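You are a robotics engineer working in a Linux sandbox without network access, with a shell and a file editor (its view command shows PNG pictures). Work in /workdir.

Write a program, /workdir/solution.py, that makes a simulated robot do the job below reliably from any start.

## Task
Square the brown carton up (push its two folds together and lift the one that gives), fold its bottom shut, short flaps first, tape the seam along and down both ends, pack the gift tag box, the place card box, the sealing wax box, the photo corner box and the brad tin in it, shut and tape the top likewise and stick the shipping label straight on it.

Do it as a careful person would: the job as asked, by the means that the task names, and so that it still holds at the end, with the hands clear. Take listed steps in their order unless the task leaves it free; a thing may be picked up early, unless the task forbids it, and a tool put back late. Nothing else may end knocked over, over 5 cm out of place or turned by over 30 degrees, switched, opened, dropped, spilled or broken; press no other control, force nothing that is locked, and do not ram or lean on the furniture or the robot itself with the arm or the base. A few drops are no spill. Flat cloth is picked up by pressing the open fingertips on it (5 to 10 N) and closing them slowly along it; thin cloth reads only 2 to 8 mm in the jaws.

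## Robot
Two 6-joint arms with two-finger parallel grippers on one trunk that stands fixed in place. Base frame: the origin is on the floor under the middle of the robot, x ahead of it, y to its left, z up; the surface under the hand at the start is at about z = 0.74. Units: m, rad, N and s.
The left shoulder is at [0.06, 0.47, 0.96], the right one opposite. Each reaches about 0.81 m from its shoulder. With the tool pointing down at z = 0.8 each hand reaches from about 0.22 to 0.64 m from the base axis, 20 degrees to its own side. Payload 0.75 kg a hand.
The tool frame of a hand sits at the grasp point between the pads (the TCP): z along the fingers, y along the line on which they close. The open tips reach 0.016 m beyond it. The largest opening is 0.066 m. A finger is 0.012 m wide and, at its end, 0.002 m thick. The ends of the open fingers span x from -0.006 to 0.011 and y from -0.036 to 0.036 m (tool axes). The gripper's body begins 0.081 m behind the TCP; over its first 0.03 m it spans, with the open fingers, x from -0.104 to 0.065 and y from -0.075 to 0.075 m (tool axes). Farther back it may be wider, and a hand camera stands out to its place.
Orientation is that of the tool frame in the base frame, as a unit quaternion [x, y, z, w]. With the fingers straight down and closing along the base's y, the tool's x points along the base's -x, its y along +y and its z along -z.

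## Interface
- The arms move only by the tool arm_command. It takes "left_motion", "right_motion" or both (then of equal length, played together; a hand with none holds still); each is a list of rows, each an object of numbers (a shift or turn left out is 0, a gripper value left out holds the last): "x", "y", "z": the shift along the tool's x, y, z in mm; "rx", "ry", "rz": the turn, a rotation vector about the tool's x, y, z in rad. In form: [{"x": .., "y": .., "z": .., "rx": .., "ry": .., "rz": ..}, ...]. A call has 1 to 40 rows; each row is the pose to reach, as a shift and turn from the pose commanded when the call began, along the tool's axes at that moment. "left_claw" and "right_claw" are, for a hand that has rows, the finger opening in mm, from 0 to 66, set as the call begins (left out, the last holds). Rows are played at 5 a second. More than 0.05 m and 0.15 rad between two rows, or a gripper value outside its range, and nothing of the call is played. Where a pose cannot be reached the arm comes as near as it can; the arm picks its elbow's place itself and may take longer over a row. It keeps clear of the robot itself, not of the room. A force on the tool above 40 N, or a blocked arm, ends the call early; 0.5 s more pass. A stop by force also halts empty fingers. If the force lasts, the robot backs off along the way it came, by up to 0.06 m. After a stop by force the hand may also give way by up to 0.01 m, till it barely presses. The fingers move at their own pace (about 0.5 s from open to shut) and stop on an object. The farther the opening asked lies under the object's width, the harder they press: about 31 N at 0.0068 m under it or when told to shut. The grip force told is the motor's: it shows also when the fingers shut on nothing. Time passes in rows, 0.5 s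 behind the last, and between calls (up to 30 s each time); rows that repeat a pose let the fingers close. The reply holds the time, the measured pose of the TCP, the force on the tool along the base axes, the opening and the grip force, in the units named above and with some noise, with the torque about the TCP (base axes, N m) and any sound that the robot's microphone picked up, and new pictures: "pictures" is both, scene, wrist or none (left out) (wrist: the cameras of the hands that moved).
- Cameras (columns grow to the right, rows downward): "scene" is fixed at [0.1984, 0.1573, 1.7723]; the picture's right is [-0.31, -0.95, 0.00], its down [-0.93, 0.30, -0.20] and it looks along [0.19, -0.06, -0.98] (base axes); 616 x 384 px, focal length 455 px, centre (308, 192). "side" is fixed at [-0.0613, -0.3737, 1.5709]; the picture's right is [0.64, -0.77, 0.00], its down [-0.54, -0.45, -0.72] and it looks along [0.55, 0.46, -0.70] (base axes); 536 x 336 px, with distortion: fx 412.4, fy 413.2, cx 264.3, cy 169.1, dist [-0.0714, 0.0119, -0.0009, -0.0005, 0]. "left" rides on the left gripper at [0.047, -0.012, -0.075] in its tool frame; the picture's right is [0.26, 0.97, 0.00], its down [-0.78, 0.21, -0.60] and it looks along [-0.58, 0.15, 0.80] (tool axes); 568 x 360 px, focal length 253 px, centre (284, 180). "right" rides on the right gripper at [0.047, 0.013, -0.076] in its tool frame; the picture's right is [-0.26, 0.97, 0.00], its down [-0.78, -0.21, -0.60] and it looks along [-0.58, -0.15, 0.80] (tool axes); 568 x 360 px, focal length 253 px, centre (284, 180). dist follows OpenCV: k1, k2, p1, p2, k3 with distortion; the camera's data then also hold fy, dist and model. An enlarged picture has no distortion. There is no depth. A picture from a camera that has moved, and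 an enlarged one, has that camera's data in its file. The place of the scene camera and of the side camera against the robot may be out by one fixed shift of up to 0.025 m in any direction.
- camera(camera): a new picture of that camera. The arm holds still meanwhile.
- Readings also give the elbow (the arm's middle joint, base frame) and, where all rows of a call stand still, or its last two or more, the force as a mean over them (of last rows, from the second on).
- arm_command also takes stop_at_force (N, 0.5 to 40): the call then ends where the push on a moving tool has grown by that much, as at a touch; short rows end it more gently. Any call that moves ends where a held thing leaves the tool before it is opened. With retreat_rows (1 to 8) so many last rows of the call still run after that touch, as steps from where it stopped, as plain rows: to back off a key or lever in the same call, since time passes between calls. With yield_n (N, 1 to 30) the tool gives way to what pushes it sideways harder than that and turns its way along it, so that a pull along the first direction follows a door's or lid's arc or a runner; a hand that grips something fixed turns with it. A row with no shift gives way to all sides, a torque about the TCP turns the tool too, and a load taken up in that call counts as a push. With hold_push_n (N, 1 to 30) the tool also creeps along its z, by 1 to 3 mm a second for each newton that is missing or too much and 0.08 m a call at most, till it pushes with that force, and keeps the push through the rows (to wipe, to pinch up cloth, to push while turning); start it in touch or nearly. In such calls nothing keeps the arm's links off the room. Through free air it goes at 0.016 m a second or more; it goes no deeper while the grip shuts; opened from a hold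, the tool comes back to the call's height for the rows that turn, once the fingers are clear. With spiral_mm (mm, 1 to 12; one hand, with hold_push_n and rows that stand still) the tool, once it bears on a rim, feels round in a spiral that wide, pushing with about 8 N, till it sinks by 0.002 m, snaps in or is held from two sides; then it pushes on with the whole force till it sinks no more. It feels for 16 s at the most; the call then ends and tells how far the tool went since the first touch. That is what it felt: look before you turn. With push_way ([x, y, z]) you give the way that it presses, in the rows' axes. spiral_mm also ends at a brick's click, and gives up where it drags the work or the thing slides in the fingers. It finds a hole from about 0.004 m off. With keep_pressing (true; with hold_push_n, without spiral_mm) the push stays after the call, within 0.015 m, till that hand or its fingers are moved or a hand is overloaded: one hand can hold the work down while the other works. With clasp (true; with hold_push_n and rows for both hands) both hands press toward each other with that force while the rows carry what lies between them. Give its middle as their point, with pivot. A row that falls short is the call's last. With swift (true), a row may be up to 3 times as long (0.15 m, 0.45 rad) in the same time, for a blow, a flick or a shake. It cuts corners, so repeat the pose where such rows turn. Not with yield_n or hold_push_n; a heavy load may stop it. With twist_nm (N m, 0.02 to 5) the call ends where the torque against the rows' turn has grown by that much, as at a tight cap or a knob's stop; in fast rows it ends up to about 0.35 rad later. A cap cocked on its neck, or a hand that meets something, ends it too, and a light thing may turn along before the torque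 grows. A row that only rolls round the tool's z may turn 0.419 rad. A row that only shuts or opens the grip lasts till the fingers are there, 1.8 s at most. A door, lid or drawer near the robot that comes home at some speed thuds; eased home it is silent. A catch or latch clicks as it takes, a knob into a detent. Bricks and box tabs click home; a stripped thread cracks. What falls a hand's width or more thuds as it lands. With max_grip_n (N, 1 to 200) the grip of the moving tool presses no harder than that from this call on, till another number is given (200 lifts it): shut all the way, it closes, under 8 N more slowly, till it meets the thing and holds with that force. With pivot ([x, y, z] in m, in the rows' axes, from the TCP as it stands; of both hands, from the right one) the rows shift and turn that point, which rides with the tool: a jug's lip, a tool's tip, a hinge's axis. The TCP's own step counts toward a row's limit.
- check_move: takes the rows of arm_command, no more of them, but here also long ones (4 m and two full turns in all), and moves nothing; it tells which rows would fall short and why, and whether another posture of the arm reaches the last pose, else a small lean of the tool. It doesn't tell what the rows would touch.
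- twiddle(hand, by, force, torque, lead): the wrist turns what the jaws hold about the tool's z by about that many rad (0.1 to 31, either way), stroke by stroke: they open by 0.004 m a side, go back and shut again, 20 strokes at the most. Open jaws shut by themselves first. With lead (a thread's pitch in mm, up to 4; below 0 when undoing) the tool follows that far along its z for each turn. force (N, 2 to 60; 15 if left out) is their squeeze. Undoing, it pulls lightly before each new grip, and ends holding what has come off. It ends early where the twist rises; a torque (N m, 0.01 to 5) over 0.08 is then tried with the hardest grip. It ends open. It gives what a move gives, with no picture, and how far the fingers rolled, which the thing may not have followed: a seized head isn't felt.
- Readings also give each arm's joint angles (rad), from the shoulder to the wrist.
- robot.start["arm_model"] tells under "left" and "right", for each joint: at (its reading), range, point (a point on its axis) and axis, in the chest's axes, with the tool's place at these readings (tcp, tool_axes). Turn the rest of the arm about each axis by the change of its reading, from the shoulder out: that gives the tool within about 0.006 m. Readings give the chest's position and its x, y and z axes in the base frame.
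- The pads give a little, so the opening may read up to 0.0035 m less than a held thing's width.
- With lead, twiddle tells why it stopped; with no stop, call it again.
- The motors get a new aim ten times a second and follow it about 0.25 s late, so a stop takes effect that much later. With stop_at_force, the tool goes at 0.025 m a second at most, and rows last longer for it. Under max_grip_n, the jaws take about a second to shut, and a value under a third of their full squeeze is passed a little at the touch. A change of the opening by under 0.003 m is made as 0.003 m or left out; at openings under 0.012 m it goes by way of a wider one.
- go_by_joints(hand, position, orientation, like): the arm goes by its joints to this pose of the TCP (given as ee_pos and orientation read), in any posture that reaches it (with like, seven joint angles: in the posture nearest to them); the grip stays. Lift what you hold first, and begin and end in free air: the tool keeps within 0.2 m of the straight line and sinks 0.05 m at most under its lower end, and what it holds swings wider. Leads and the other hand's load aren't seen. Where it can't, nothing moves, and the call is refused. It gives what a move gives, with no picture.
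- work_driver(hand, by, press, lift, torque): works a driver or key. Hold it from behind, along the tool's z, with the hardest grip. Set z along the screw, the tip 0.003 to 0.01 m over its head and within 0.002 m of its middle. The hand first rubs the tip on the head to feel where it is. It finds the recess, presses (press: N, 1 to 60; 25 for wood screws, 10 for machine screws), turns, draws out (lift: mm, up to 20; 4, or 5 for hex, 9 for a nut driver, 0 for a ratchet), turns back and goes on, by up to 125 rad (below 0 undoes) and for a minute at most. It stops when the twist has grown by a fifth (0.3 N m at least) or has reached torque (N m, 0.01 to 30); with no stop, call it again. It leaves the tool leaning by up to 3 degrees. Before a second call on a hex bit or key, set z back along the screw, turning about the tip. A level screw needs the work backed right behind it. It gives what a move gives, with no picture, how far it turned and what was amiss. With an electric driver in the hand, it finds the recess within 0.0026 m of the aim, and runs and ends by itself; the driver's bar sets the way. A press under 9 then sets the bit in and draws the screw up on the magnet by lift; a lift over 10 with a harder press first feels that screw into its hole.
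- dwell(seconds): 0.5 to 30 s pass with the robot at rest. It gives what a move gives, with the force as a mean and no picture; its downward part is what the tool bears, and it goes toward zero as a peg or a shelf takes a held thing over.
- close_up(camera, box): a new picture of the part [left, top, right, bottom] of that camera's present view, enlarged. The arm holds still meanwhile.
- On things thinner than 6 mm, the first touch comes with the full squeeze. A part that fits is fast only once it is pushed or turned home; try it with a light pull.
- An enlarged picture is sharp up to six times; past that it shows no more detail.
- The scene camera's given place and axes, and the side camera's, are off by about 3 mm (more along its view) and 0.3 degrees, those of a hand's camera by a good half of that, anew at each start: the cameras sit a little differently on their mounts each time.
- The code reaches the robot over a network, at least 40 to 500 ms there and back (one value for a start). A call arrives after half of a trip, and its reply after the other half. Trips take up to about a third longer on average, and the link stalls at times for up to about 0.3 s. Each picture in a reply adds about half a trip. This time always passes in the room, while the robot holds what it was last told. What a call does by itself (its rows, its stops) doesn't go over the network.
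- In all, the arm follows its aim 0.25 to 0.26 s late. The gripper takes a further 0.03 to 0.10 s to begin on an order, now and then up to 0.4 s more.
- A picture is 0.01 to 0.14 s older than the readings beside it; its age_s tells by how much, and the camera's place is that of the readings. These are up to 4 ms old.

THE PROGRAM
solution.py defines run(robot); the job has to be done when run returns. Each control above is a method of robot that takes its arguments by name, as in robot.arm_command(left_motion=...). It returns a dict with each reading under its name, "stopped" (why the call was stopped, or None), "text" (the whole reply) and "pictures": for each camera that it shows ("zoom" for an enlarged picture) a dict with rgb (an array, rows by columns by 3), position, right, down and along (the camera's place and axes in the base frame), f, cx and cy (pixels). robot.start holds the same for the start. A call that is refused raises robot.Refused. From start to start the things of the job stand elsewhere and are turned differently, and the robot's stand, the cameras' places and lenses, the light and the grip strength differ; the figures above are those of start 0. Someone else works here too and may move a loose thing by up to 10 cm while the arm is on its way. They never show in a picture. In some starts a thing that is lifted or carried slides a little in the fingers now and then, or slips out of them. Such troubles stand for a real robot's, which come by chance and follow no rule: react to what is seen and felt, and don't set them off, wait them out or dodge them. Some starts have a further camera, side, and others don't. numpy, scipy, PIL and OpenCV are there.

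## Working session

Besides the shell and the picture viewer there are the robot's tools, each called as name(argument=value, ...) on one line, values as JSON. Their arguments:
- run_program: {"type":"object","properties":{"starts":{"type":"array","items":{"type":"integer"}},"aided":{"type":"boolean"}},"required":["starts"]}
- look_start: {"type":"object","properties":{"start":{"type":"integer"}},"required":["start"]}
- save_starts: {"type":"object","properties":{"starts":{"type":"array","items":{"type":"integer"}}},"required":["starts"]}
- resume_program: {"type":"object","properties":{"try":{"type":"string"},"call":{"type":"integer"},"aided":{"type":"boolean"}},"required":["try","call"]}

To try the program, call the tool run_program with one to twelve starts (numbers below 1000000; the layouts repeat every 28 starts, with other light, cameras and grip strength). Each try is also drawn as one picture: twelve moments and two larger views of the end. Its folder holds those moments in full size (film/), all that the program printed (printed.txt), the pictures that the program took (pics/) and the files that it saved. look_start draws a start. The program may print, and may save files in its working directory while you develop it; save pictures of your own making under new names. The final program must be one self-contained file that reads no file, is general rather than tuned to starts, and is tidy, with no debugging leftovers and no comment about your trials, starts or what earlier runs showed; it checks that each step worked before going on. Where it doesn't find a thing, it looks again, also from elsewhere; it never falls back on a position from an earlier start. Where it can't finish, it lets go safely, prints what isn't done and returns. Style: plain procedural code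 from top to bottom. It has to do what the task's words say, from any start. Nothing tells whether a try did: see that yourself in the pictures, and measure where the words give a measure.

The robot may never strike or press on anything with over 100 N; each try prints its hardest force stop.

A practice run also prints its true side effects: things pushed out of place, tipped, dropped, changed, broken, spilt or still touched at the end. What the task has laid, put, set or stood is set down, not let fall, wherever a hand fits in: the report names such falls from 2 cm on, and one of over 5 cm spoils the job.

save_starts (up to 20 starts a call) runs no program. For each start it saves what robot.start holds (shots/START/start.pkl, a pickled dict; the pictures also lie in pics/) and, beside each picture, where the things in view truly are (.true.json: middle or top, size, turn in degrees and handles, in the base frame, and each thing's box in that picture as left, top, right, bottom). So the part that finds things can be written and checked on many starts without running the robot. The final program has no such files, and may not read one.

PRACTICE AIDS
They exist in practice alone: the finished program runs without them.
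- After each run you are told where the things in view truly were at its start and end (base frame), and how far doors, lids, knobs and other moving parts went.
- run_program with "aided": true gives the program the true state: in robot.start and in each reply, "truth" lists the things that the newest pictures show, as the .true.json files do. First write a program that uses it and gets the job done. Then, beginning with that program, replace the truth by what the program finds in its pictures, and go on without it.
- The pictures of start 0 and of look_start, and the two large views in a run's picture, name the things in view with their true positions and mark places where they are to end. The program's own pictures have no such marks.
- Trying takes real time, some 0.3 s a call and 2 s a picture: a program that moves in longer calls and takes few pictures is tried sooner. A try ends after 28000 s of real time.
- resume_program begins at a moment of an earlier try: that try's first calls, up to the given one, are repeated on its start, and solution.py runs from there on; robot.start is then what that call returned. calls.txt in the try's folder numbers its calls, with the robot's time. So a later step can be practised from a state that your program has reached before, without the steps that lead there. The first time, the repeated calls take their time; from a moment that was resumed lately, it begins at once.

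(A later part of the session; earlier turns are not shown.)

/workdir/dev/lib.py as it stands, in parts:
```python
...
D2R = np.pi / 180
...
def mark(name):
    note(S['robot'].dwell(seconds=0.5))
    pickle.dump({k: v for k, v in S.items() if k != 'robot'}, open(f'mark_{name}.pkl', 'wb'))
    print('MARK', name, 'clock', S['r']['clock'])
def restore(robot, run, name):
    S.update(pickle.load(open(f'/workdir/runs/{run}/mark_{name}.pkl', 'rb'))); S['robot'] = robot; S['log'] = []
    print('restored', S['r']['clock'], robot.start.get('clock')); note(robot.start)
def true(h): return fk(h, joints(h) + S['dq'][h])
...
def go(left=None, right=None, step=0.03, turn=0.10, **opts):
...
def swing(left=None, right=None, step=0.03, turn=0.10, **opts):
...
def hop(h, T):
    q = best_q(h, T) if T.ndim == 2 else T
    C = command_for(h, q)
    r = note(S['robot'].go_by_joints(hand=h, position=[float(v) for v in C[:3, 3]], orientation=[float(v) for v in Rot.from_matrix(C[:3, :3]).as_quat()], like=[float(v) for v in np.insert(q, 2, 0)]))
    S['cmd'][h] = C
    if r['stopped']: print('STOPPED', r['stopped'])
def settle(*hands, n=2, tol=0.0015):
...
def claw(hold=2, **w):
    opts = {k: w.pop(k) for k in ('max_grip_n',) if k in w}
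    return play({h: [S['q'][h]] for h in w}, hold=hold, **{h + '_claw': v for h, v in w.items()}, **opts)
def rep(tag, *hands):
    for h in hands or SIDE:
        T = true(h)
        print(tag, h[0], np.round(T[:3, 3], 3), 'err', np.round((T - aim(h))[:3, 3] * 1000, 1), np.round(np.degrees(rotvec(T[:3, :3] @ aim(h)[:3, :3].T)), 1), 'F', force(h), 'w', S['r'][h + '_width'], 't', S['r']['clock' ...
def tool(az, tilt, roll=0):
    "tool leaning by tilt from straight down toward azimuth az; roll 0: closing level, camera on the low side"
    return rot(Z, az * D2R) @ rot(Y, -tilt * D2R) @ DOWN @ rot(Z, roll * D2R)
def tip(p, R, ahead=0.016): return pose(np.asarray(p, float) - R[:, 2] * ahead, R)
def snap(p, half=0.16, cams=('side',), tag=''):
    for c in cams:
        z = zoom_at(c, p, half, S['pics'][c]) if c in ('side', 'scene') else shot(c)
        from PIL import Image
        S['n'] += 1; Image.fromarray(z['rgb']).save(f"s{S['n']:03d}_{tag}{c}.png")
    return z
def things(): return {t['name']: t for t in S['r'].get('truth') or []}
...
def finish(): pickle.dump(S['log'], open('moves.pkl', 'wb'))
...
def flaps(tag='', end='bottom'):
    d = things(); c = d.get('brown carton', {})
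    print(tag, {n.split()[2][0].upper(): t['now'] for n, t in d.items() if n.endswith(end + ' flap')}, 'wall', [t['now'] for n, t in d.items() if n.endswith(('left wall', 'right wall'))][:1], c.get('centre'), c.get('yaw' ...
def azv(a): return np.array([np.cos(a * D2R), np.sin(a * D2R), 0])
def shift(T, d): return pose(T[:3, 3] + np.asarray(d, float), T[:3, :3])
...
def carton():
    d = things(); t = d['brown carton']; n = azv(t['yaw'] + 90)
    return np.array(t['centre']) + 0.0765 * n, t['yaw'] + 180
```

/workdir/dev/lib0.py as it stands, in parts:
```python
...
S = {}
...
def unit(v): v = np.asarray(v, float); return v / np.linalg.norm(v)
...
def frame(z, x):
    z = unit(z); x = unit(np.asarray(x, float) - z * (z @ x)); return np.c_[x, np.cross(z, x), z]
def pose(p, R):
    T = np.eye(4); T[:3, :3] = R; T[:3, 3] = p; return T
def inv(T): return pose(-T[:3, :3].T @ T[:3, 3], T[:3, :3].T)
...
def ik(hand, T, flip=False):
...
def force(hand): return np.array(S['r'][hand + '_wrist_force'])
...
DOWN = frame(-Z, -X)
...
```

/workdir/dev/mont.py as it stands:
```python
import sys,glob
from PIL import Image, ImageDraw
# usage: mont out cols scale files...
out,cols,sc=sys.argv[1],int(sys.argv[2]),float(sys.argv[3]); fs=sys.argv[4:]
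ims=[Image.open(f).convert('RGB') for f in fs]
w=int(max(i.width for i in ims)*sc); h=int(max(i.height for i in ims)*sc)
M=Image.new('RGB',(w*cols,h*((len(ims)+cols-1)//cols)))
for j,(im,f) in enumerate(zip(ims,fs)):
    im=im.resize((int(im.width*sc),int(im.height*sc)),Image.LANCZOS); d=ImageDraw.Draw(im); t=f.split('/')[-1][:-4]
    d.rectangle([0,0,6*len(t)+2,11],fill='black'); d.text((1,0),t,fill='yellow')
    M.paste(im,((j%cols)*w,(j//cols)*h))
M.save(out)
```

resume_program(try="036_start5", call=75, aided=true)

```text
start 5: the program ran to its end; ended at 169 s after 17 calls; force stops 0; side effects: none; picture: runs/037_start5/film.png
truly, at the start (base frame, m): brown carton middle [0.43, 0.09, 0.742], turned -90.0 degrees; gift tag box middle [0.52, 0.39, 0.759], turned -93.0 degrees; brown carton inside top [0.388, 0.09, 0.818], turned -90.0 degrees; place card box middle [0.52, 0.3, 0.76], turned -87.0 degrees; sealing wax box middle [0.385, 0.39, 0.757], turned -87.0 degrees; photo corner box middle [0.41, 0.3, 0.758], turned -93.0 degrees; brad tin middle [0.33, 0.3, 0.756], turned -90.0 degrees; shipping label middle [0.414, -0.425, 0.815], turned -90.0 degrees; brown carton back bottom flap middle [0.344, -0.06, 0.751], turned to 0.0 degrees (shut 90.0, open 0.0); brown carton back wall middle [0.43, -0.06, 0.751], turned to 178.0 degrees (shut 90.0, open 0.0); order tray middle [0.435, 0.345, 0.745], turned -90.0 degrees; brown carton front bottom flap middle [0.344, 0.09, 0.742], turned to 0.0 degrees (shut 90.0, open 0.0); brown carton back top flap middle [0.517, -0.06, 0.751], turned to 0.0 degrees (shut 90.0, open 0.0); brown carton left bottom flap middle [0.348, 0.125, 0.748], turned to 0.0 degrees (shut 90.0, open 0.0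); brown carton left wall middle [0.43, 0.125, 0.748], turned to 2.0 degrees (shut 90.0, open 0.0); blue tape gun middle [0.446, -0.265, 0.769], turned 0.0 degrees
truly, at the end (base frame, m): brown carton middle [0.349, 0.02, 0.864], turned -54.0 degrees; gift tag box middle [0.52, 0.39, 0.759], turned -93.0 degrees; brown carton inside top [0.411, 0.066, 0.906], turned -54.0 degrees; place card box middle [0.52, 0.3, 0.76], turned -87.0 degrees; sealing wax box middle [0.385, 0.39, 0.757], turned -87.0 degrees; photo corner box middle [0.41, 0.3, 0.758], turned -93.0 degrees; brad tin middle [0.33, 0.3, 0.756], turned -90.0 degrees; shipping label middle [0.414, -0.425, 0.815], turned -90.0 degrees; brown carton left bottom flap middle [0.368, 0.123, 0.904], turned to 95.7 degrees (shut 90.0, open 0.0); brown carton left wall middle [0.347, 0.154, 0.864], turned to 87.9 degrees (shut 90.0, open 0.0); brown carton back bottom flap middle [0.455, 0.091, 0.94], turned to 44.1 degrees (shut 90.0, open 0.0); label feeder middle [0.44, -0.425, 0.777], turned -90.0 degrees; blue tape gun middle [0.453, -0.243, 0.769], turned -10.0 degrees; brown carton front bottom flap middle [0.371, 0.037, 0.938], turned to 47.0 degrees (shut 90.0, open 0.0); brown carton back wall middle [0.476, 0.107, 0.864], turned to 92.1 degrees (shut 90.0, open 0.0); brown carton left top flap middle [0.347, 0.154, 0.782], turned to -0.0 degrees (shut 90.0, open 0.0)
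truly, parts that move: brown carton back bottom flap turns from 90 (shut) to 0 (open) degrees: 0 at the start, 0 to 85 on the way, 44.1 at the end; brown carton back wall turns from 90 (shut) to 0 (open) degrees: 178 at the start, 89.6 to 178 on the way, 92.1 at the end; brown carton front bottom flap turns from 90 (shut) to 0 (open) degrees: 0 at the start, 0 to 90.4 on the way, 47 at the end; brown carton back top flap turns from 90 (shut) to 0 (open) degrees: 0 at the start, 0 to 0.4 on the way, 0.3 at the end; brown carton left bottom flap turns from 90 (shut) to 0 (open) degrees: 0 at the start, 0 to 163.2 on the way, 95.7 at the end; brown carton left wall turns from 90 (shut) to 0 (open) degrees: 2 at the start, 2 to 90.4 on the way, 87.9 at the end; brown carton right bottom flap turns from 90 (shut) to 0 (open) degrees: -0 at the start, -0 to 170.2 on the way, 94.1 at the end; brown carton right wall turns from 90 (shut) to 0 (open) degrees: 89 at the start, 87.4 to 90.4 on the way, 87.9 at the end
restored 137.3 137.3
start {'F': 0.3, 'B': 0.0, 'R': 94.1, 'L': 95.7} wall [89.4] [0.348, 0.02, 0.864] -88.0 90 144.2
0 {'B': 6.4, 'F': 5.4, 'R': 94.1, 'L': 95.7} wall [87.4] [0.355, 0.026, 0.864] -72.0 90 147.1
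45 {'B': 32.5, 'F': 34.4, 'R': 94.1, 'L': 95.7} wall [87.4] [0.35, 0.022, 0.864] -54.0 90 150.4
90 {'B': 76.9, 'R': 94.1, 'F': 80.7, 'L': 95.7} wall [87.4] [0.351, 0.022, 0.864] -54.0 90 153.7
 l [0.445 0.047 0.945] err [ 5.5  1.3 17.8] [-1.6 -1.5  0.2] F [3.2 0.9 8.6] w 0.0 t 153.7
 r [0.413 0.    0.939] err [ 4.   1.2 11.1] [ 1.  -1.1 -0.1] F [ 0.5 -1.4  7.6] w 0.0 t 153.7
98 {'B': 85.0, 'R': 94.1, 'F': 90.4, 'L': 95.7} wall [87.4] [0.35, 0.021, 0.864] -54.0 90 155.7
 l [0.443 0.046 0.937] err [ 3.1 -0.6 17. ] [-1.6 -1.5 -0.1] F [2.9 1.1 7.8] w 0.0 t 155.7
 r [0.413 0.    0.93 ] err [ 3.8  1.  10.2] [ 0.8 -0.7 -0.2] F [ 2.4  0.9 10.5] w 0.0 t 155.7
rel {'B': 44.1, 'F': 47.0, 'R': 94.1, 'L': 95.7} wall [87.9] [0.349, 0.02, 0.864] -54.0 90 160.1
{'name': 'blue tape gun', 'centre': [0.453, -0.243, 0.769], 'size': [0.307, 0.125, 0.058], 'yaw': -10.0, 'tilt': 0, 'foot_top_z': [0.74, 0.798], 'handles': [[0.358, -0.245, 0.769]]}
MARK long clock 168.9
```

```bash
cd /workdir; grep dwell runs/037_start5/calls.txt | tail -1; ls runs/037_start5/s0*; python3 dev/mont.py tmp/m.png 2 0.9 $(ls runs/037_start5/s0*.png | tail -4)
```

```text
92 168.9 s dwell
runs/037_start5/s021_side.png
runs/037_start5/s022_side.png
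runs/037_start5/s023_side.png
runs/037_start5/s024_side.png
runs/037_start5/s025_side.png
runs/037_start5/s026_side.png
runs/037_start5/s027_side.png
```

View /workdir/tmp/m.png

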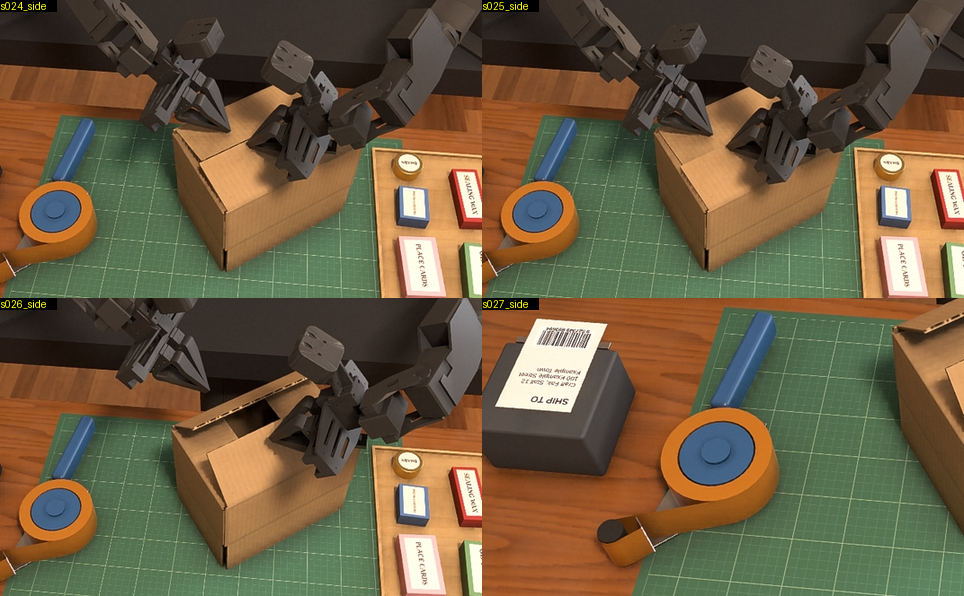

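```bash
cd /workdir; cat > solution.py <<'E'
import sys; sys.path.insert(0, '/workdir/dev')
from lib import *
def run(robot):
    restore(robot, '037_start5', 'long')
    hop('right', pose([0.25, -0.55, 1.1], DOWN))
    snap([0.565, -0.305, 0.77], 0.05); snap([0.55, -0.295, 0.77], 0.07, ('scene',))
    hop('right', tip([0.56, -0.31, 0.85], tool(15, 35, 0))); snap(0, 0, ('right',))
    hop('right', tip([0.50, -0.35, 0.85], tool(30, 45, 0))); snap(0, 0, ('right',))
    finish()
E
```

```text
(no output)
```

resume_program(try="037_start5", call=92, aided=true)

```text
start 5: the program ran to its end; ended at 178 s after 7 calls; force stops 0; side effects: none; picture: runs/038_start5/film.png
truly, at the start (base frame, m): brown carton middle [0.43, 0.09, 0.742], turned -90.0 degrees; gift tag box middle [0.52, 0.39, 0.759], turned -93.0 degrees; brown carton inside top [0.388, 0.09, 0.818], turned -90.0 degrees; place card box middle [0.52, 0.3, 0.76], turned -87.0 degrees; sealing wax box middle [0.385, 0.39, 0.757], turned -87.0 degrees; photo corner box middle [0.41, 0.3, 0.758], turned -93.0 degrees; brad tin middle [0.33, 0.3, 0.756], turned -90.0 degrees; shipping label middle [0.414, -0.425, 0.815], turned -90.0 degrees; brown carton back bottom flap middle [0.344, -0.06, 0.751], turned to 0.0 degrees (shut 90.0, open 0.0); brown carton back wall middle [0.43, -0.06, 0.751], turned to 178.0 degrees (shut 90.0, open 0.0); order tray middle [0.435, 0.345, 0.745], turned -90.0 degrees; brown carton front bottom flap middle [0.344, 0.09, 0.742], turned to 0.0 degrees (shut 90.0, open 0.0); brown carton back top flap middle [0.517, -0.06, 0.751], turned to 0.0 degrees (shut 90.0, open 0.0); brown carton left bottom flap middle [0.348, 0.125, 0.748], turned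 to 0.0 degrees (shut 90.0, open 0.0); brown carton left wall middle [0.43, 0.125, 0.748], turned to 2.0 degrees (shut 90.0, open 0.0); blue tape gun middle [0.446, -0.265, 0.769], turned 0.0 degrees
truly, at the end (base frame, m): brown carton middle [0.349, 0.02, 0.864], turned -54.0 degrees; gift tag box middle [0.52, 0.39, 0.759], turned -93.0 degrees; brown carton inside top [0.411, 0.066, 0.906], turned -54.0 degrees; place card box middle [0.52, 0.3, 0.76], turned -87.0 degrees; sealing wax box middle [0.385, 0.39, 0.757], turned -87.0 degrees; photo corner box middle [0.41, 0.3, 0.758], turned -93.0 degrees; brad tin middle [0.33, 0.3, 0.756], turned -90.0 degrees; shipping label middle [0.414, -0.425, 0.815], turned -90.0 degrees; label feeder middle [0.44, -0.425, 0.777], turned -90.0 degrees; blue tape gun middle [0.453, -0.243, 0.769], turned -10.0 degrees; brown carton left bottom flap middle [0.368, 0.123, 0.904], turned to 95.7 degrees (shut 90.0, open 0.0); brown carton left wall middle [0.347, 0.154, 0.864], turned to 87.9 degrees (shut 90.0, open 0.0); brown carton back bottom flap middle [0.455, 0.091, 0.94], turned to 44.1 degrees (shut 90.0, open 0.0); checked napkin middle [0.609, -0.584, 0.76], its own corners [[0.537, -0.535, 0.741], [0.578, -0.643, 0.741], [0.577, -0.62, 0.778], [0.665, -0.463, 0.743]], 22% lying open; brown carton front bottom flap middle [0.371, 0.037, 0.938], turned to 47.0 degrees (shut 90.0, open 0.0); brown carton back wall middle [0.476, 0.107, 0.864], turned to 92.1 degrees (shut 90.0, open 0.0)
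truly, parts that move: brown carton back bottom flap turns from 90 (shut) to 0 (open) degrees: 0 at the start, 0 to 85 on the way, 44.1 at the end; brown carton back wall turns from 90 (shut) to 0 (open) degrees: 178 at the start, 90.6 to 178 on the way, 92.1 at the end; brown carton front bottom flap turns from 90 (shut) to 0 (open) degrees: 0 at the start, 0 to 90.4 on the way, 47 at the end; brown carton back top flap turns from 90 (shut) to 0 (open) degrees: 0 at the start, 0 to 0.3 on the way, 0.3 at the end; brown carton left bottom flap turns from 90 (shut) to 0 (open) degrees: 0 at the start, 0 to 95.7 on the way, 95.7 at the end; brown carton left wall turns from 90 (shut) to 0 (open) degrees: 2 at the start, 2 to 89.4 on the way, 87.9 at the end; brown carton right bottom flap turns from 90 (shut) to 0 (open) degrees: 94.1 at the start, 94.1 to 94.1 on the way, 94.1 at the end; brown carton left top flap turns from 90 (shut) to 0 (open) degrees: -0 at the start, -0 to -0 on the way, -0 at the end
restored 168.9 168.9
```

```bash
cd /workdir; python3 dev/mont.py tmp/m.png 2 1 $(ls runs/038_start5/s0*.png | tail -4)
```

```text
(no output)
```

View /workdir/tmp/m.png

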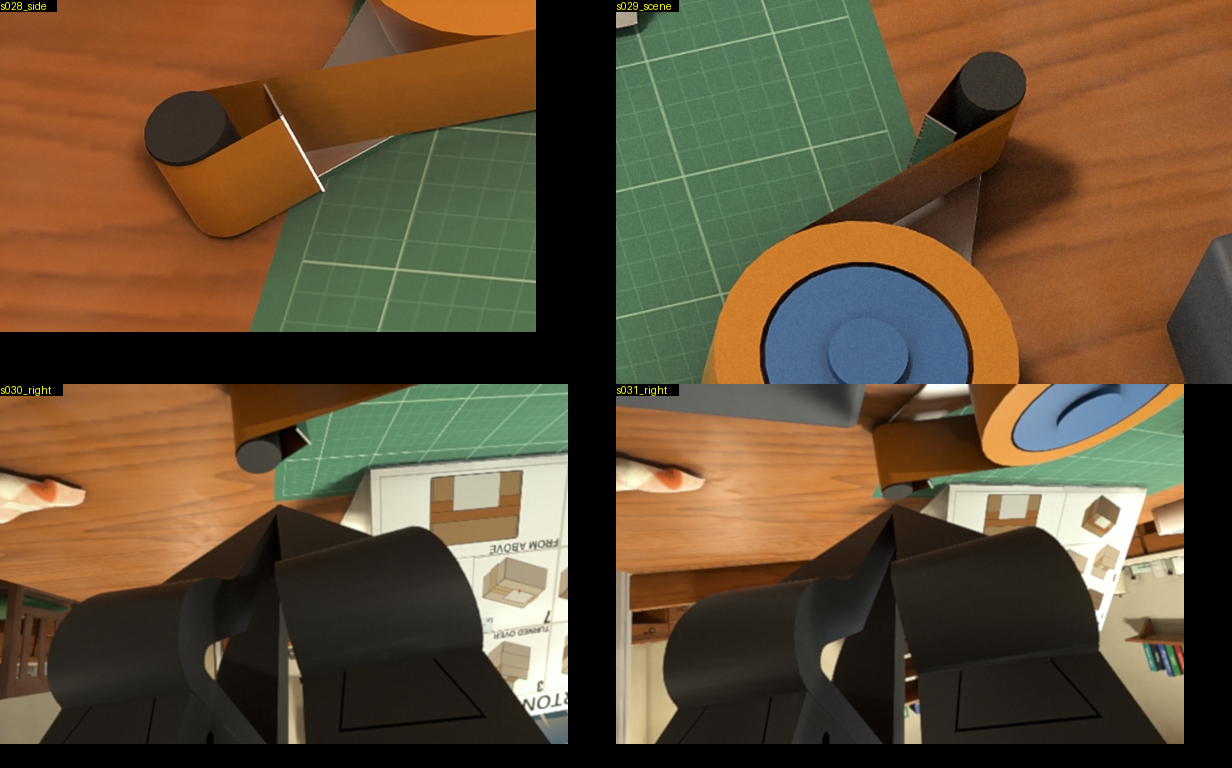

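```bash
cd /workdir; cat >> dev/lib.py <<'E'
ROLLER = np.array([-0.194, -0.033, -0.010])
def gun_pose(p, th, lean):
    "tool pose with the roller's centre at p, travelling toward azimuth th, the handle leaning forward by lean"
    R = frame(azv(th - 90), Z * np.cos(lean * D2R) + azv(th) * np.sin(lean * D2R))
    return pose(np.asarray(p) - R @ S.get('roller', ROLLER), R)
def gunrep(tag):
    t = things().get('blue tape gun'); T = true('right')
    if t: print(tag, 'gun centre in tool', np.round(T[:3, :3].T @ (np.array(t['centre']) - T[:3, 3]) * 1000, 1), 'handle', np.round(T[:3, :3].T @ (np.array(t['handles'][0]) - T[:3, 3]) * 1000, 1), 'F', force('right'), 'w', S['r']['right_width'], S['r']['right_grip_force'])
    for n, t in things().items():
        if 'tape' in n and n != 'blue tape gun': print(n, {k: v for k, v in t.items() if k not in ('name', 'box')})
E
cat > solution.py <<'E'
import sys; sys.path.insert(0, '/workdir/dev')
from lib import *
def run(robot):
    restore(robot, '037_start5', 'long')
    g = things()['blue tape gun']; a = azv(g['yaw']); p = np.array(g['handles'][0]) + 0.041 * a; p[2] = 0.759
    G = pose(p, tool(g['yaw'], 0, 0))
    swing(right=shift(G, Z * 0.07), right_claw=55); go(right=G, step=0.015); settle('right'); rep('at', 'right')
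    claw(right=0, hold=4); snap(p, 0.2); gunrep('grip')
    go(right=shift(G, Z * 0.03), step=0.01); snap(p, 0.2); gunrep('lift'); rep('', 'right')
    go(right=shift(G, Z * 0.25), step=0.02); snap(p + Z * 0.25, 0.25); gunrep('high'); rep('', 'right')
    T = gun_pose([0.52, -0.2, 0.93], 126, 0)
    print(np.round(S['q']['right'], 2), [np.round(ik('right', T, f), 2) for f in (0, 1)])
    swing(right=T); snap([0.5, -0.2, 1.0], 0.25); gunrep('up'); rep('', 'right'); snap(0, 0, ('right',))
    mark('gun')
    finish()
E
```

```text
(no output)
```

resume_program(try="037_start5", call=92, aided=true)

```text
start 5: the program ran to its end; ended at 194 s after 14 calls; force stops 0; side effects: order tape gun is still touched; picture: runs/039_start5/film.png
truly, at the start (base frame, m): brown carton middle [0.43, 0.09, 0.742], turned -90.0 degrees; gift tag box middle [0.52, 0.39, 0.759], turned -93.0 degrees; brown carton inside top [0.388, 0.09, 0.818], turned -90.0 degrees; place card box middle [0.52, 0.3, 0.76], turned -87.0 degrees; sealing wax box middle [0.385, 0.39, 0.757], turned -87.0 degrees; photo corner box middle [0.41, 0.3, 0.758], turned -93.0 degrees; brad tin middle [0.33, 0.3, 0.756], turned -90.0 degrees; shipping label middle [0.414, -0.425, 0.815], turned -90.0 degrees; brown carton back bottom flap middle [0.344, -0.06, 0.751], turned to 0.0 degrees (shut 90.0, open 0.0); brown carton back wall middle [0.43, -0.06, 0.751], turned to 178.0 degrees (shut 90.0, open 0.0); order tray middle [0.435, 0.345, 0.745], turned -90.0 degrees; brown carton front bottom flap middle [0.344, 0.09, 0.742], turned to 0.0 degrees (shut 90.0, open 0.0); brown carton back top flap middle [0.517, -0.06, 0.751], turned to 0.0 degrees (shut 90.0, open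 0.0); brown carton left bottom flap middle [0.348, 0.125, 0.748], turned to 0.0 degrees (shut 90.0, open 0.0); brown carton left wall middle [0.43, 0.125, 0.748], turned to 2.0 degrees (shut 90.0, open 0.0); blue tape gun middle [0.446, -0.265, 0.769], turned 0.0 degrees
truly, at the end (base frame, m): brown carton middle [0.349, 0.02, 0.864], turned -54.0 degrees; gift tag box middle [0.52, 0.39, 0.759], turned -93.0 degrees; brown carton inside top [0.411, 0.066, 0.906], turned -54.0 degrees; place card box middle [0.52, 0.3, 0.76], turned -87.0 degrees; sealing wax box middle [0.385, 0.39, 0.757], turned -87.0 degrees; photo corner box middle [0.41, 0.3, 0.758], turned -93.0 degrees; brad tin middle [0.33, 0.3, 0.756], turned -90.0 degrees; shipping label middle [0.414, -0.425, 0.815], turned -90.0 degrees; blue tape gun middle [0.58, -0.226, 1.059], turned 37.0 degrees; brown carton left bottom flap middle [0.368, 0.123, 0.904], turned to 95.7 degrees (shut 90.0, open 0.0); brown carton left wall middle [0.347, 0.154, 0.864], turned to 87.9 degrees (shut 90.0, open 0.0); brown carton back bottom flap middle [0.455, 0.091, 0.94], turned to 44.1 degrees (shut 90.0, open 0.0); brown carton front bottom flap middle [0.371, 0.037, 0.938], turned to 47.0 degrees (shut 90.0, open 0.0); brown carton back wall middle [0.476, 0.107, 0.864], turned to 92.1 degrees (shut 90.0, open 0.0); brown carton left top flap middle [0.347, 0.154, 0.782], turned to -0.0 degrees (shut 90.0, open 0.0); brown carton right bottom flap middle [0.457, 0.005, 0.906], turned to 94.1 degrees (shut 90.0, open 0.0)
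truly, parts that move: brown carton back bottom flap turns from 90 (shut) to 0 (open) degrees: 0 at the start, 0 to 44.1 on the way, 44.1 at the end; brown carton back wall turns from 90 (shut) to 0 (open) degrees: 178 at the start, 92.1 to 178 on the way, 92.1 at the end; brown carton front bottom flap turns from 90 (shut) to 0 (open) degrees: 0 at the start, 0 to 47 on the way, 47 at the end; brown carton back top flap turns from 90 (shut) to 0 (open) degrees: 0 at the start, 0 to 0 on the way, 0 at the end; brown carton left bottom flap turns from 90 (shut) to 0 (open) degrees: 0 at the start, 0 to 95.7 on the way, 95.7 at the end; brown carton left wall turns from 90 (shut) to 0 (open) degrees: 2 at the start, 2 to 87.9 on the way, 87.9 at the end; brown carton left top flap turns from 90 (shut) to 0 (open) degrees: -0 at the start, -0 to -0 on the way, -0 at the end; brown carton right wall turns from 90 (shut) to 0 (open) degrees: 87.9 at the start, 87.9 to 87.9 on the way, 87.9 at the end
restored 168.9 168.9
at r [ 0.399 -0.252  0.76 ] err [0.3 0.3 1. ] [ 0.  -0.2 -0.1] F [ 7.7  5.  -7. ] w 0.0554 t 174.0
grip gun centre in tool [-52.   20.3  -8.9] handle [41.5  3.3 -9. ] F [ 6.4  4.4 -2.3] w 0.0216 24.0
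lift gun centre in tool [-53.9  19.6  -2.5] handle [ 38.8   2.9 -13.8] F [ -0.8   0.6 -11.4] w 0.0219 24.5
 r [ 0.395 -0.256  0.785] err [-2.9 -3.7 -4.4] [-0.6  1.  -0.1] F [ -0.8   0.6 -11.4] w 0.0219 t 178.0
high gun centre in tool [-52.4  20.   20.4] handle [ 24.7   2.6 -33.2] F [  2.3   1.2 -10.4] w 0.0216 24.1
 r [ 0.399 -0.255  1.001] err [ 0.8 -2.5 -8.5] [-0.6  1.  -0.9] F [  2.3   1.2 -10.4] w 0.0216 t 181.5
[0.57 0.15 1.55 0.   1.44 0.75] [array([0.38, 0.07, 1.95, 2.62, 0.51, 0.46]), array([ 0.38,  0.07,  1.95, -0.52, -0.51, -2.68])]
up gun centre in tool [-47.4  20.5  23.9] handle [ 32.6   3.5 -25.5] F [13.5  6.1 -5.8] w 0.0216 24.3
 r [ 0.55  -0.223  1.108] err [  3.   -1.9 -16.4] [-0.6  2.2 -0.5] F [13.5  6.1 -5.8] w 0.0216 t 192.0
MARK gun clock 194.2
```

```bash
cd /workdir; python3 dev/mont.py tmp/m.png 3 0.75 $(ls runs/039_start5/s0*.png | tail -6)
```

```text
(no output)
```

View /workdir/tmp/m.png

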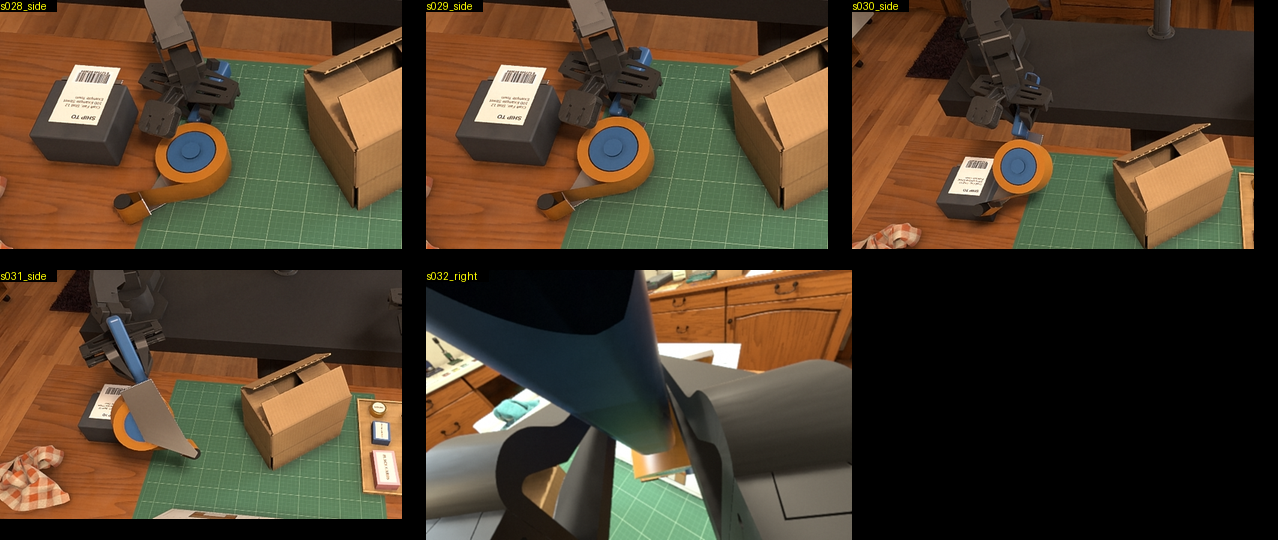

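```bash
cd /workdir; grep dwell runs/039_start5/calls.txt | tail -1; cat >> dev/lib.py <<'E'
def gun_in_hand():
    t = things()['blue tape gun']; T = inv(true('right'))
    c, h = [T[:3, :3] @ np.array(p) + T[:3, 3] for p in (t['centre'], t['handles'][0])]
    u = unit((h - c) * [1, 0, 1]); R = np.c_[u, Y, np.cross(u, Y)]
    S['gun'] = pose(h - 0.235 * u - 0.033 * Y, R)
    return np.round(S['gun'][:3, 3] * 1000), round(np.degrees(np.arctan2(-u[2], u[0])), 1), np.round((c - h)[1] * 1000, 1)
def gun_pose(p, th, lean):
    return pose(p, frame(azv(th - 90), Z * np.cos(lean * D2R) + azv(th) * np.sin(lean * D2R))) @ inv(S['gun'])
E
cat > solution.py <<'E'
import sys; sys.path.insert(0, '/workdir/dev')
from lib import *
def run(robot):
    restore(robot, '039_start5', 'gun')
    snap([0.5, -0.1, 1.0], 0.25); print(gun_in_hand())
    c, th = carton(); c[2] = 0.916; a = azv(th); print(c, th); cam = c + [0.03, -0.05, 0]
    hold = lambda s, z: tip(c + s * a + z * Z, tool(th + 180, 35, 0))
    swing(left=hold(0.05, 0.09), left_claw=66); go(left=hold(0.05, 0.04)); go(left=hold(0.05, -0.015), step=0.01); snap(cam, 0.2); flaps('hold'); rep('', 'left')
    G = lambda s, z, lean: gun_pose(c + s * a + z * Z, th, lean)
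    def look(tag):
        snap(cam, 0.2); flaps(tag); old = S['gun']; print('   ', gun_in_hand(), 'roller', np.round([((true('right') @ S['gun'])[:3, 3] - c) @ v * 1000 for v in (a, azv(th - 90), Z)]), force('right')); S['gun'] = old
        for n, t in things().items():
            if 'tape' in n and n != 'blue tape gun': print(n, t)
    go(right=G(-0.16, 0.0, -15)); go(right=G(-0.15, -0.05, -15)); settle('right', n=3); look('near')
    go(right=G(-0.120, -0.05, -15), step=0.005); look('touch')
    go(right=G(-0.120, -0.0, -15), step=0.005); look('up')
    go(right=[G(-0.113 - 0.008 * np.cos(b), 0.008 * np.sin(b), -15 + 15 * b / 1.57) for b in (0.5, 1, 1.57)] + [G(-0.09, 0.006, 0)], step=0.005); look('edge')
    go(right=G(-0.03, 0.006, 0), step=0.005); look('mid')
    mark('mid')
    finish()
E
```

```text
106 194.2 s dwell
```

resume_program(try="039_start5", call=106, aided=true)

```text
start 5: the program crashed; ended at 214 s after 14 calls; force stops 0; side effects: order carton back bottom is still touched; order carton front bottom is still touched; order tape gun is still touched; picture: runs/040_start5/film.png
truly, at the start (base frame, m): brown carton middle [0.43, 0.09, 0.742], turned -90.0 degrees; gift tag box middle [0.52, 0.39, 0.759], turned -93.0 degrees; brown carton inside top [0.388, 0.09, 0.818], turned -90.0 degrees; place card box middle [0.52, 0.3, 0.76], turned -87.0 degrees; sealing wax box middle [0.385, 0.39, 0.757], turned -87.0 degrees; photo corner box middle [0.41, 0.3, 0.758], turned -93.0 degrees; brad tin middle [0.33, 0.3, 0.756], turned -90.0 degrees; shipping label middle [0.414, -0.425, 0.815], turned -90.0 degrees; brown carton back bottom flap middle [0.344, -0.06, 0.751], turned to 0.0 degrees (shut 90.0, open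 0.0); brown carton back wall middle [0.43, -0.06, 0.751], turned to 178.0 degrees (shut 90.0, open 0.0); order tray middle [0.435, 0.345, 0.745], turned -90.0 degrees; brown carton front bottom flap middle [0.344, 0.09, 0.742], turned to 0.0 degrees (shut 90.0, open 0.0); brown carton back top flap middle [0.517, -0.06, 0.751], turned to 0.0 degrees (shut 90.0, open 0.0); brown carton left bottom flap middle [0.348, 0.125, 0.748], turned to 0.0 degrees (shut 90.0, open 0.0); brown carton left wall middle [0.43, 0.125, 0.748], turned to 2.0 degrees (shut 90.0, open 0.0); blue tape gun middle [0.446, -0.265, 0.769], turned 0.0 degrees
truly, at the end (base frame, m): brown carton middle [0.349, 0.02, 0.864], turned -54.0 degrees; gift tag box middle [0.52, 0.39, 0.759], turned -93.0 degrees; brown carton inside top [0.411, 0.066, 0.906], turned -54.0 degrees; place card box middle [0.52, 0.3, 0.76], turned -87.0 degrees; sealing wax box middle [0.385, 0.39, 0.757], turned -87.0 degrees; photo corner box middle [0.41, 0.3, 0.758], turned -93.0 degrees; brad tin middle [0.33, 0.3, 0.756], turned -90.0 degrees; shipping label middle [0.414, -0.425, 0.815], turned -90.0 degrees; brown carton left bottom flap middle [0.368, 0.123, 0.904], turned to 95.6 degrees (shut 90.0, open 0.0); brown carton back bottom flap middle [0.446, 0.084, 0.916], turned to 83.6 degrees (shut 90.0, open 0.0); brown carton front bottom flap middle [0.38, 0.043, 0.915], turned to 86.3 degrees (shut 90.0, open 0.0); blue tape gun middle [0.533, -0.102, 1.045], turned 123.0 degrees; brown carton left wall middle [0.347, 0.154, 0.864], turned to 87.9 degrees (shut 90.0, open 0.0); brown carton back wall middle [0.476, 0.107, 0.864], turned to 92.1 degrees (shut 90.0, open 0.0); brown carton right bottom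 flap middle [0.457, 0.005, 0.905], turned to 94.1 degrees (shut 90.0, open 0.0); brown carton left top flap middle [0.347, 0.154, 0.781], turned to -0.0 degrees (shut 90.0, open 0.0)
truly, parts that move: brown carton back bottom flap turns from 90 (shut) to 0 (open) degrees: 0 at the start, 0 to 83.6 on the way, 83.6 at the end; brown carton back wall turns from 90 (shut) to 0 (open) degrees: 178 at the start, 92.1 to 178 on the way, 92.1 at the end; brown carton front bottom flap turns from 90 (shut) to 0 (open) degrees: 0 at the start, 0 to 86.3 on the way, 86.3 at the end; brown carton back top flap turns from 90 (shut) to 0 (open) degrees: 0 at the start, 0 to 0 on the way, 0 at the end; brown carton left bottom flap turns from 90 (shut) to 0 (open) degrees: 0 at the start, 0 to 95.7 on the way, 95.6 at the end; brown carton left wall turns from 90 (shut) to 0 (open) degrees: 2 at the start, 2 to 87.9 on the way, 87.9 at the end; brown carton left top flap turns from 90 (shut) to 0 (open) degrees: -0 at the start, -0 to -0 on the way, -0 at the end; brown carton right wall turns from 90 (shut) to 0 (open) degrees: 87.9 at the start, 87.9 to 87.9 on the way, 87.9 at the end
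restored 194.2 194.2
(array([-167.,  -29.,   99.]), np.float64(31.7), np.float64(16.9))
[0.4109 0.065  0.916 ] 126.0
hold {'L': 95.6, 'B': 81.6, 'F': 84.8, 'R': 94.1} wall [87.9] [0.349, 0.02, 0.864] -54.0 90 201.3
 l [0.38  0.108 0.937] err [ 4.2 -5.3 23.3] [-2.1 -2.3 -0.4] F [-0.3  0.7 15. ] w 0.0651 t 201.3
JOINT JUMP right 0.6241357955109006
near {'L': 95.6, 'B': 82.9, 'F': 85.8, 'R': 94.1} wall [87.9] [0.349, 0.02, 0.864] -54.0 90 207.2
    (array([-163.,  -30.,   97.]), np.float64(31.8), np.float64(16.9)) roller [-152.    2.  -45.] [  3.5   2.3 -10.7]
touch {'L': 95.6, 'B': 83.2, 'F': 86.1, 'R': 94.1} wall [87.9] [0.349, 0.02, 0.864] -54.0 90 209.7
    (array([-162.,  -29.,   97.]), np.float64(31.9), np.float64(17.2)) roller [-129.    4.  -44.] [16.8  7.3 -3.7]
up {'L': 95.6, 'B': 83.6, 'F': 86.3, 'R': 94.1} wall [87.9] [0.349, 0.02, 0.864] -54.0 90 213.0
    (array([-163.,  -29.,   99.]), np.float64(32.0), np.float64(17.9)) roller [-122.    2.    4.] [  2.7   2.  -11.4]
Traceback (most recent call last):
  File "solution.py", line 17, in run
    go(right=[G(-0.113 - 0.008 * np.cos(b), 0.008 * np.sin(b), -15 + 15 * b / 1.57) for b in (0.5, 1, 1.57)] + [G(-0.09, 0.006, 0)], step=0.005); look('edge')
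    ~~^^^^^^^^^^^^^^^^^^^^^^^^^^^^^^^^^^^^^^^^^^^^^^^^^^^^^^^^^^^^^^^^^^^^^^^^^^^^^^^^^^^^^^^^^^^^^^^^^^^^^^^^^^^^^^^^^^^^^^^^^^^^^^^^^^^^^^^^^^
  File "/workdir/dev/lib.py", line 73, in go
    return play({h: v[1:] for h, v in qs.items()}, **opts)
  File "/workdir/dev/lib.py", line 44, in play
    if m < -0.02: raise ValueError(f'LIMIT {h} {m} {min(v, key=margin)}')
                  ^^^^^^^^^^^^^^^^^^^^^^^^^^^^^^^^^^^^^^^^^^^^^^^^^^^^^^^
ValueError: LIMIT right -0.43670794980645944 [ 0.8715  0.2997  1.2974 -3.5274 -0.5755  0.4582]
```

```bash
cd /workdir; python3 dev/mont.py tmp/m.png 3 0.75 $(ls runs/040_start5/s0*.png | tail -6)
```

```text
(no output)
```

View /workdir/tmp/m.png

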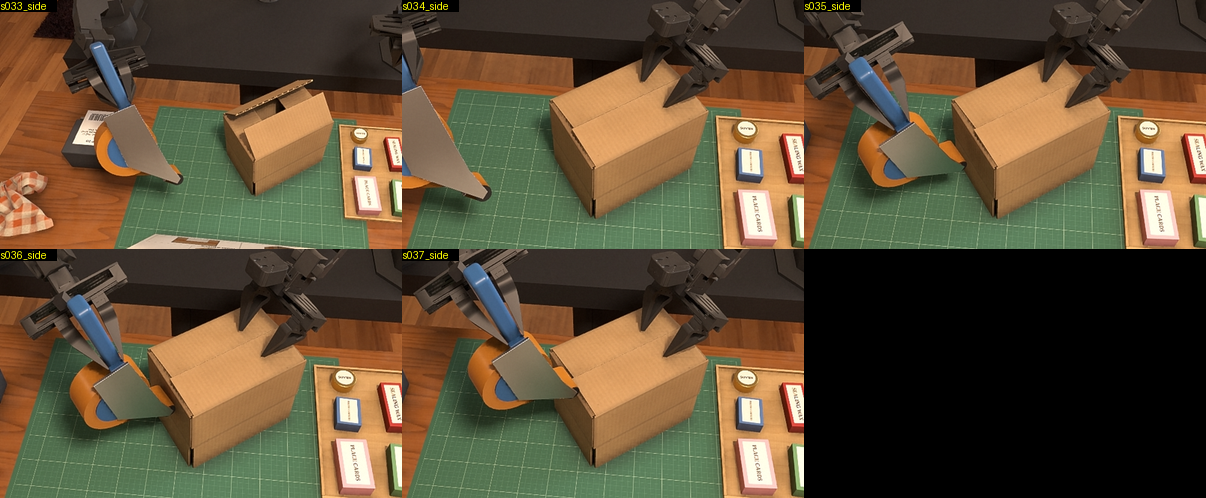

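```bash
cd /workdir; cat > tmp/t5.py <<'E'
import sys; sys.path.insert(0,'/workdir/dev')
from lib import *
p=31.7*D2R; u=np.array([np.cos(p),0,-np.sin(p)])
S['gun']=pose([-0.165,-0.029,0.098],np.c_[u,Y,np.cross(u,Y)])
c=np.array([0.411,0.065,0.916])
for th in (126,150,175):
  a=azv(th)
  for s,z,lean in [(-0.125,-0.05,-80),(-0.125,-0.05,-60),(-0.125,-0.05,-40),(-0.125,-0.05,-20),(-0.11,0.012,-20),(-0.11,0.012,0),(0,0.012,0),(0.11,0.012,0),(0.125,0,30),(0.125,-0.05,45),(0.125,-0.05,70)]:
    T=gun_pose(c+s*a+z*Z,th,lean)
    print(th,s,z,lean,[None if ik('right',T,f) is None else np.round(ik('right',T,f),2) for f in (0,1)])
E
python3 tmp/t5.py
```

```text
126 -0.125 -0.05 -80 [array([0.2 , 0.87, 1.51, 1.97, 1.1 , 2.11]), array([ 0.2 ,  0.87,  1.51, -1.17, -1.1 , -1.03])]
126 -0.125 -0.05 -60 [array([0.25, 0.62, 1.59, 1.79, 0.85, 2.06]), array([ 0.25,  0.62,  1.59, -1.35, -0.85, -1.08])]
126 -0.125 -0.05 -40 [array([0.38, 0.42, 1.61, 1.52, 0.57, 2.13]), array([ 0.38,  0.42,  1.61, -1.63, -0.57, -1.01])]
126 -0.125 -0.05 -20 [array([0.57, 0.31, 1.58, 0.84, 0.32, 2.6 ]), array([ 0.57,  0.31,  1.58, -2.3 , -0.32, -0.54])]
126 -0.11 0.012 -20 [array([0.6 , 0.26, 1.44, 0.49, 0.45, 2.98]), array([ 0.6 ,  0.26,  1.44, -2.65, -0.45, -0.16])]
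126 -0.11 0.012 0 [array([ 0.83,  0.28,  1.31, -0.32,  0.56, -2.76]), array([ 0.83,  0.28,  1.31,  2.82, -0.56,  0.38])]
126 0 0.012 0 [array([ 1.06,  0.41,  1.11, -0.56,  0.73, -2.47]), array([ 1.06,  0.41,  1.11,  2.58, -0.73,  0.68])]
126 0.11 0.012 0 [array([ 1.25,  0.7 ,  0.61, -0.63,  1.  , -2.41]), array([ 1.25,  0.7 ,  0.61,  2.51, -1.  ,  0.73])]
126 0.125 0 30 [None, None]
126 0.125 -0.05 45 [None, None]
126 0.125 -0.05 70 [None, None]
150 -0.125 -0.05 -80 [None, None]
150 -0.125 -0.05 -60 [None, None]
150 -0.125 -0.05 -40 [None, None]
150 -0.125 -0.05 -20 [array([0.5 , 0.79, 0.77, 0.87, 0.9 , 2.47]), array([ 0.5 ,  0.79,  0.77, -2.27, -0.9 , -0.67])]
150 -0.11 0.012 -20 [array([0.52, 0.78, 0.56, 0.75, 1.03, 2.67]), array([ 0.52,  0.78,  0.56, -2.39, -1.03, -0.47])]
150 -0.11 0.012 0 [array([0.69, 0.54, 0.9 , 0.44, 0.76, 2.62]), array([ 0.69,  0.54,  0.9 , -2.7 , -0.76, -0.52])]
150 0 0.012 0 [array([0.91, 0.42, 1.1 , 0.2 , 0.62, 2.9 ]), array([ 0.91,  0.42,  1.1 , -2.94, -0.62, -0.24])]
150 0.11 0.012 0 [array([ 1.14,  0.41,  1.11, -0.14,  0.61, -2.98]), array([ 1.14,  0.41,  1.11,  3.  , -0.61,  0.17])]
150 0.125 0 30 [array([ 1.47,  0.6 ,  0.93, -0.88,  0.87, -2.69]), array([ 1.47,  0.6 ,  0.93,  2.26, -0.87,  0.45])]
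150 0.125 -0.05 45 [array([ 1.58,  0.76,  0.94, -1.19,  0.94, -2.55]), array([ 1.58,  0.76,  0.94,  1.95, -0.94,  0.59])]
150 0.125 -0.05 70 [array([ 1.7 ,  1.11,  0.6 , -1.44,  1.16, -2.76]), array([ 1.7 ,  1.11,  0.6 ,  1.7 , -1.16,  0.38])]
175 -0.125 -0.05 -80 [None, None]
175 -0.125 -0.05 -60 [None, None]
175 -0.125 -0.05 -40 [None, None]
175 -0.125 -0.05 -20 [None, None]
175 -0.11 0.012 -20 [None, None]
175 -0.11 0.012 0 [None, None]
175 0 0.012 0 [array([0.79, 0.62, 0.77, 0.71, 0.99, 2.29]), array([ 0.79,  0.62,  0.77, -2.43, -0.99, -0.85])]
175 0.11 0.012 0 [array([0.97, 0.33, 1.23, 0.67, 0.74, 2.33]), array([ 0.97,  0.33,  1.23, -2.48, -0.74, -0.81])]
175 0.125 0 30 [array([ 1.35,  0.16,  1.61, -0.49,  0.31,  3.08]), array([ 1.35,  0.16,  1.61,  2.66, -0.31, -0.06])]
175 0.125 -0.05 45 [array([ 1.51,  0.25,  1.81, -1.73,  0.41, -2.09]), array([ 1.51,  0.25,  1.81,  1.42, -0.41,  1.05])]
175 0.125 -0.05 70 [array([ 1.71,  0.47,  1.86, -2.07,  0.87, -1.98]), array([ 1.71,  0.47,  1.86,  1.08, -0.87,  1.16])]
```

```bash
cd /workdir; cat > solution.py <<'E'
import sys; sys.path.insert(0, '/workdir/dev')
from lib import *
def run(robot):
    restore(robot, '039_start5', 'gun')
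    snap([0.5, -0.1, 1.0], 0.25); print(gun_in_hand())
    c, th = carton(); c[2] = 0.916; a = azv(th); print(c, th); cam = c - 0.12 * a - 0.02 * Z
    hold = lambda s, z: tip(c + s * a + z * Z, tool(th + 180, 35, 0))
    G = lambda s, z, lean: gun_pose(c + s * a + z * Z, th, lean)
    swing(left=hold(0.05, 0.09), left_claw=66); go(left=hold(0.05, 0.04)); go(left=hold(0.05, -0.022), step=0.01)
    swing(right=ik('right', G(-0.17, -0.02, -40)))
    mark('held')
    def look(tag):
        snap(cam, 0.1); old = S['gun']; print(tag, gun_in_hand(), 'roller', np.round([((true('right') @ S['gun'])[:3, 3] - c) @ v * 1000 for v in (a, azv(th - 90), Z)]), force('right'), carton()); S['gun'] = old
        for n, t in things().items():
            if 'tape' in n and n != 'blue tape gun': print(n, t)
    for lean in (-22, -45, -70):
        go(right=G(-0.15, -0.055, lean)); settle('right', n=3)
        go(right=G(-0.108, -0.055, lean), step=0.005); look('touch')
        go(right=G(-0.108, -0.02, lean), step=0.005); look('up')
        go(right=G(-0.15, -0.02, lean), step=0.005); look('off')
    finish()
E
```

```text
(no output)
```

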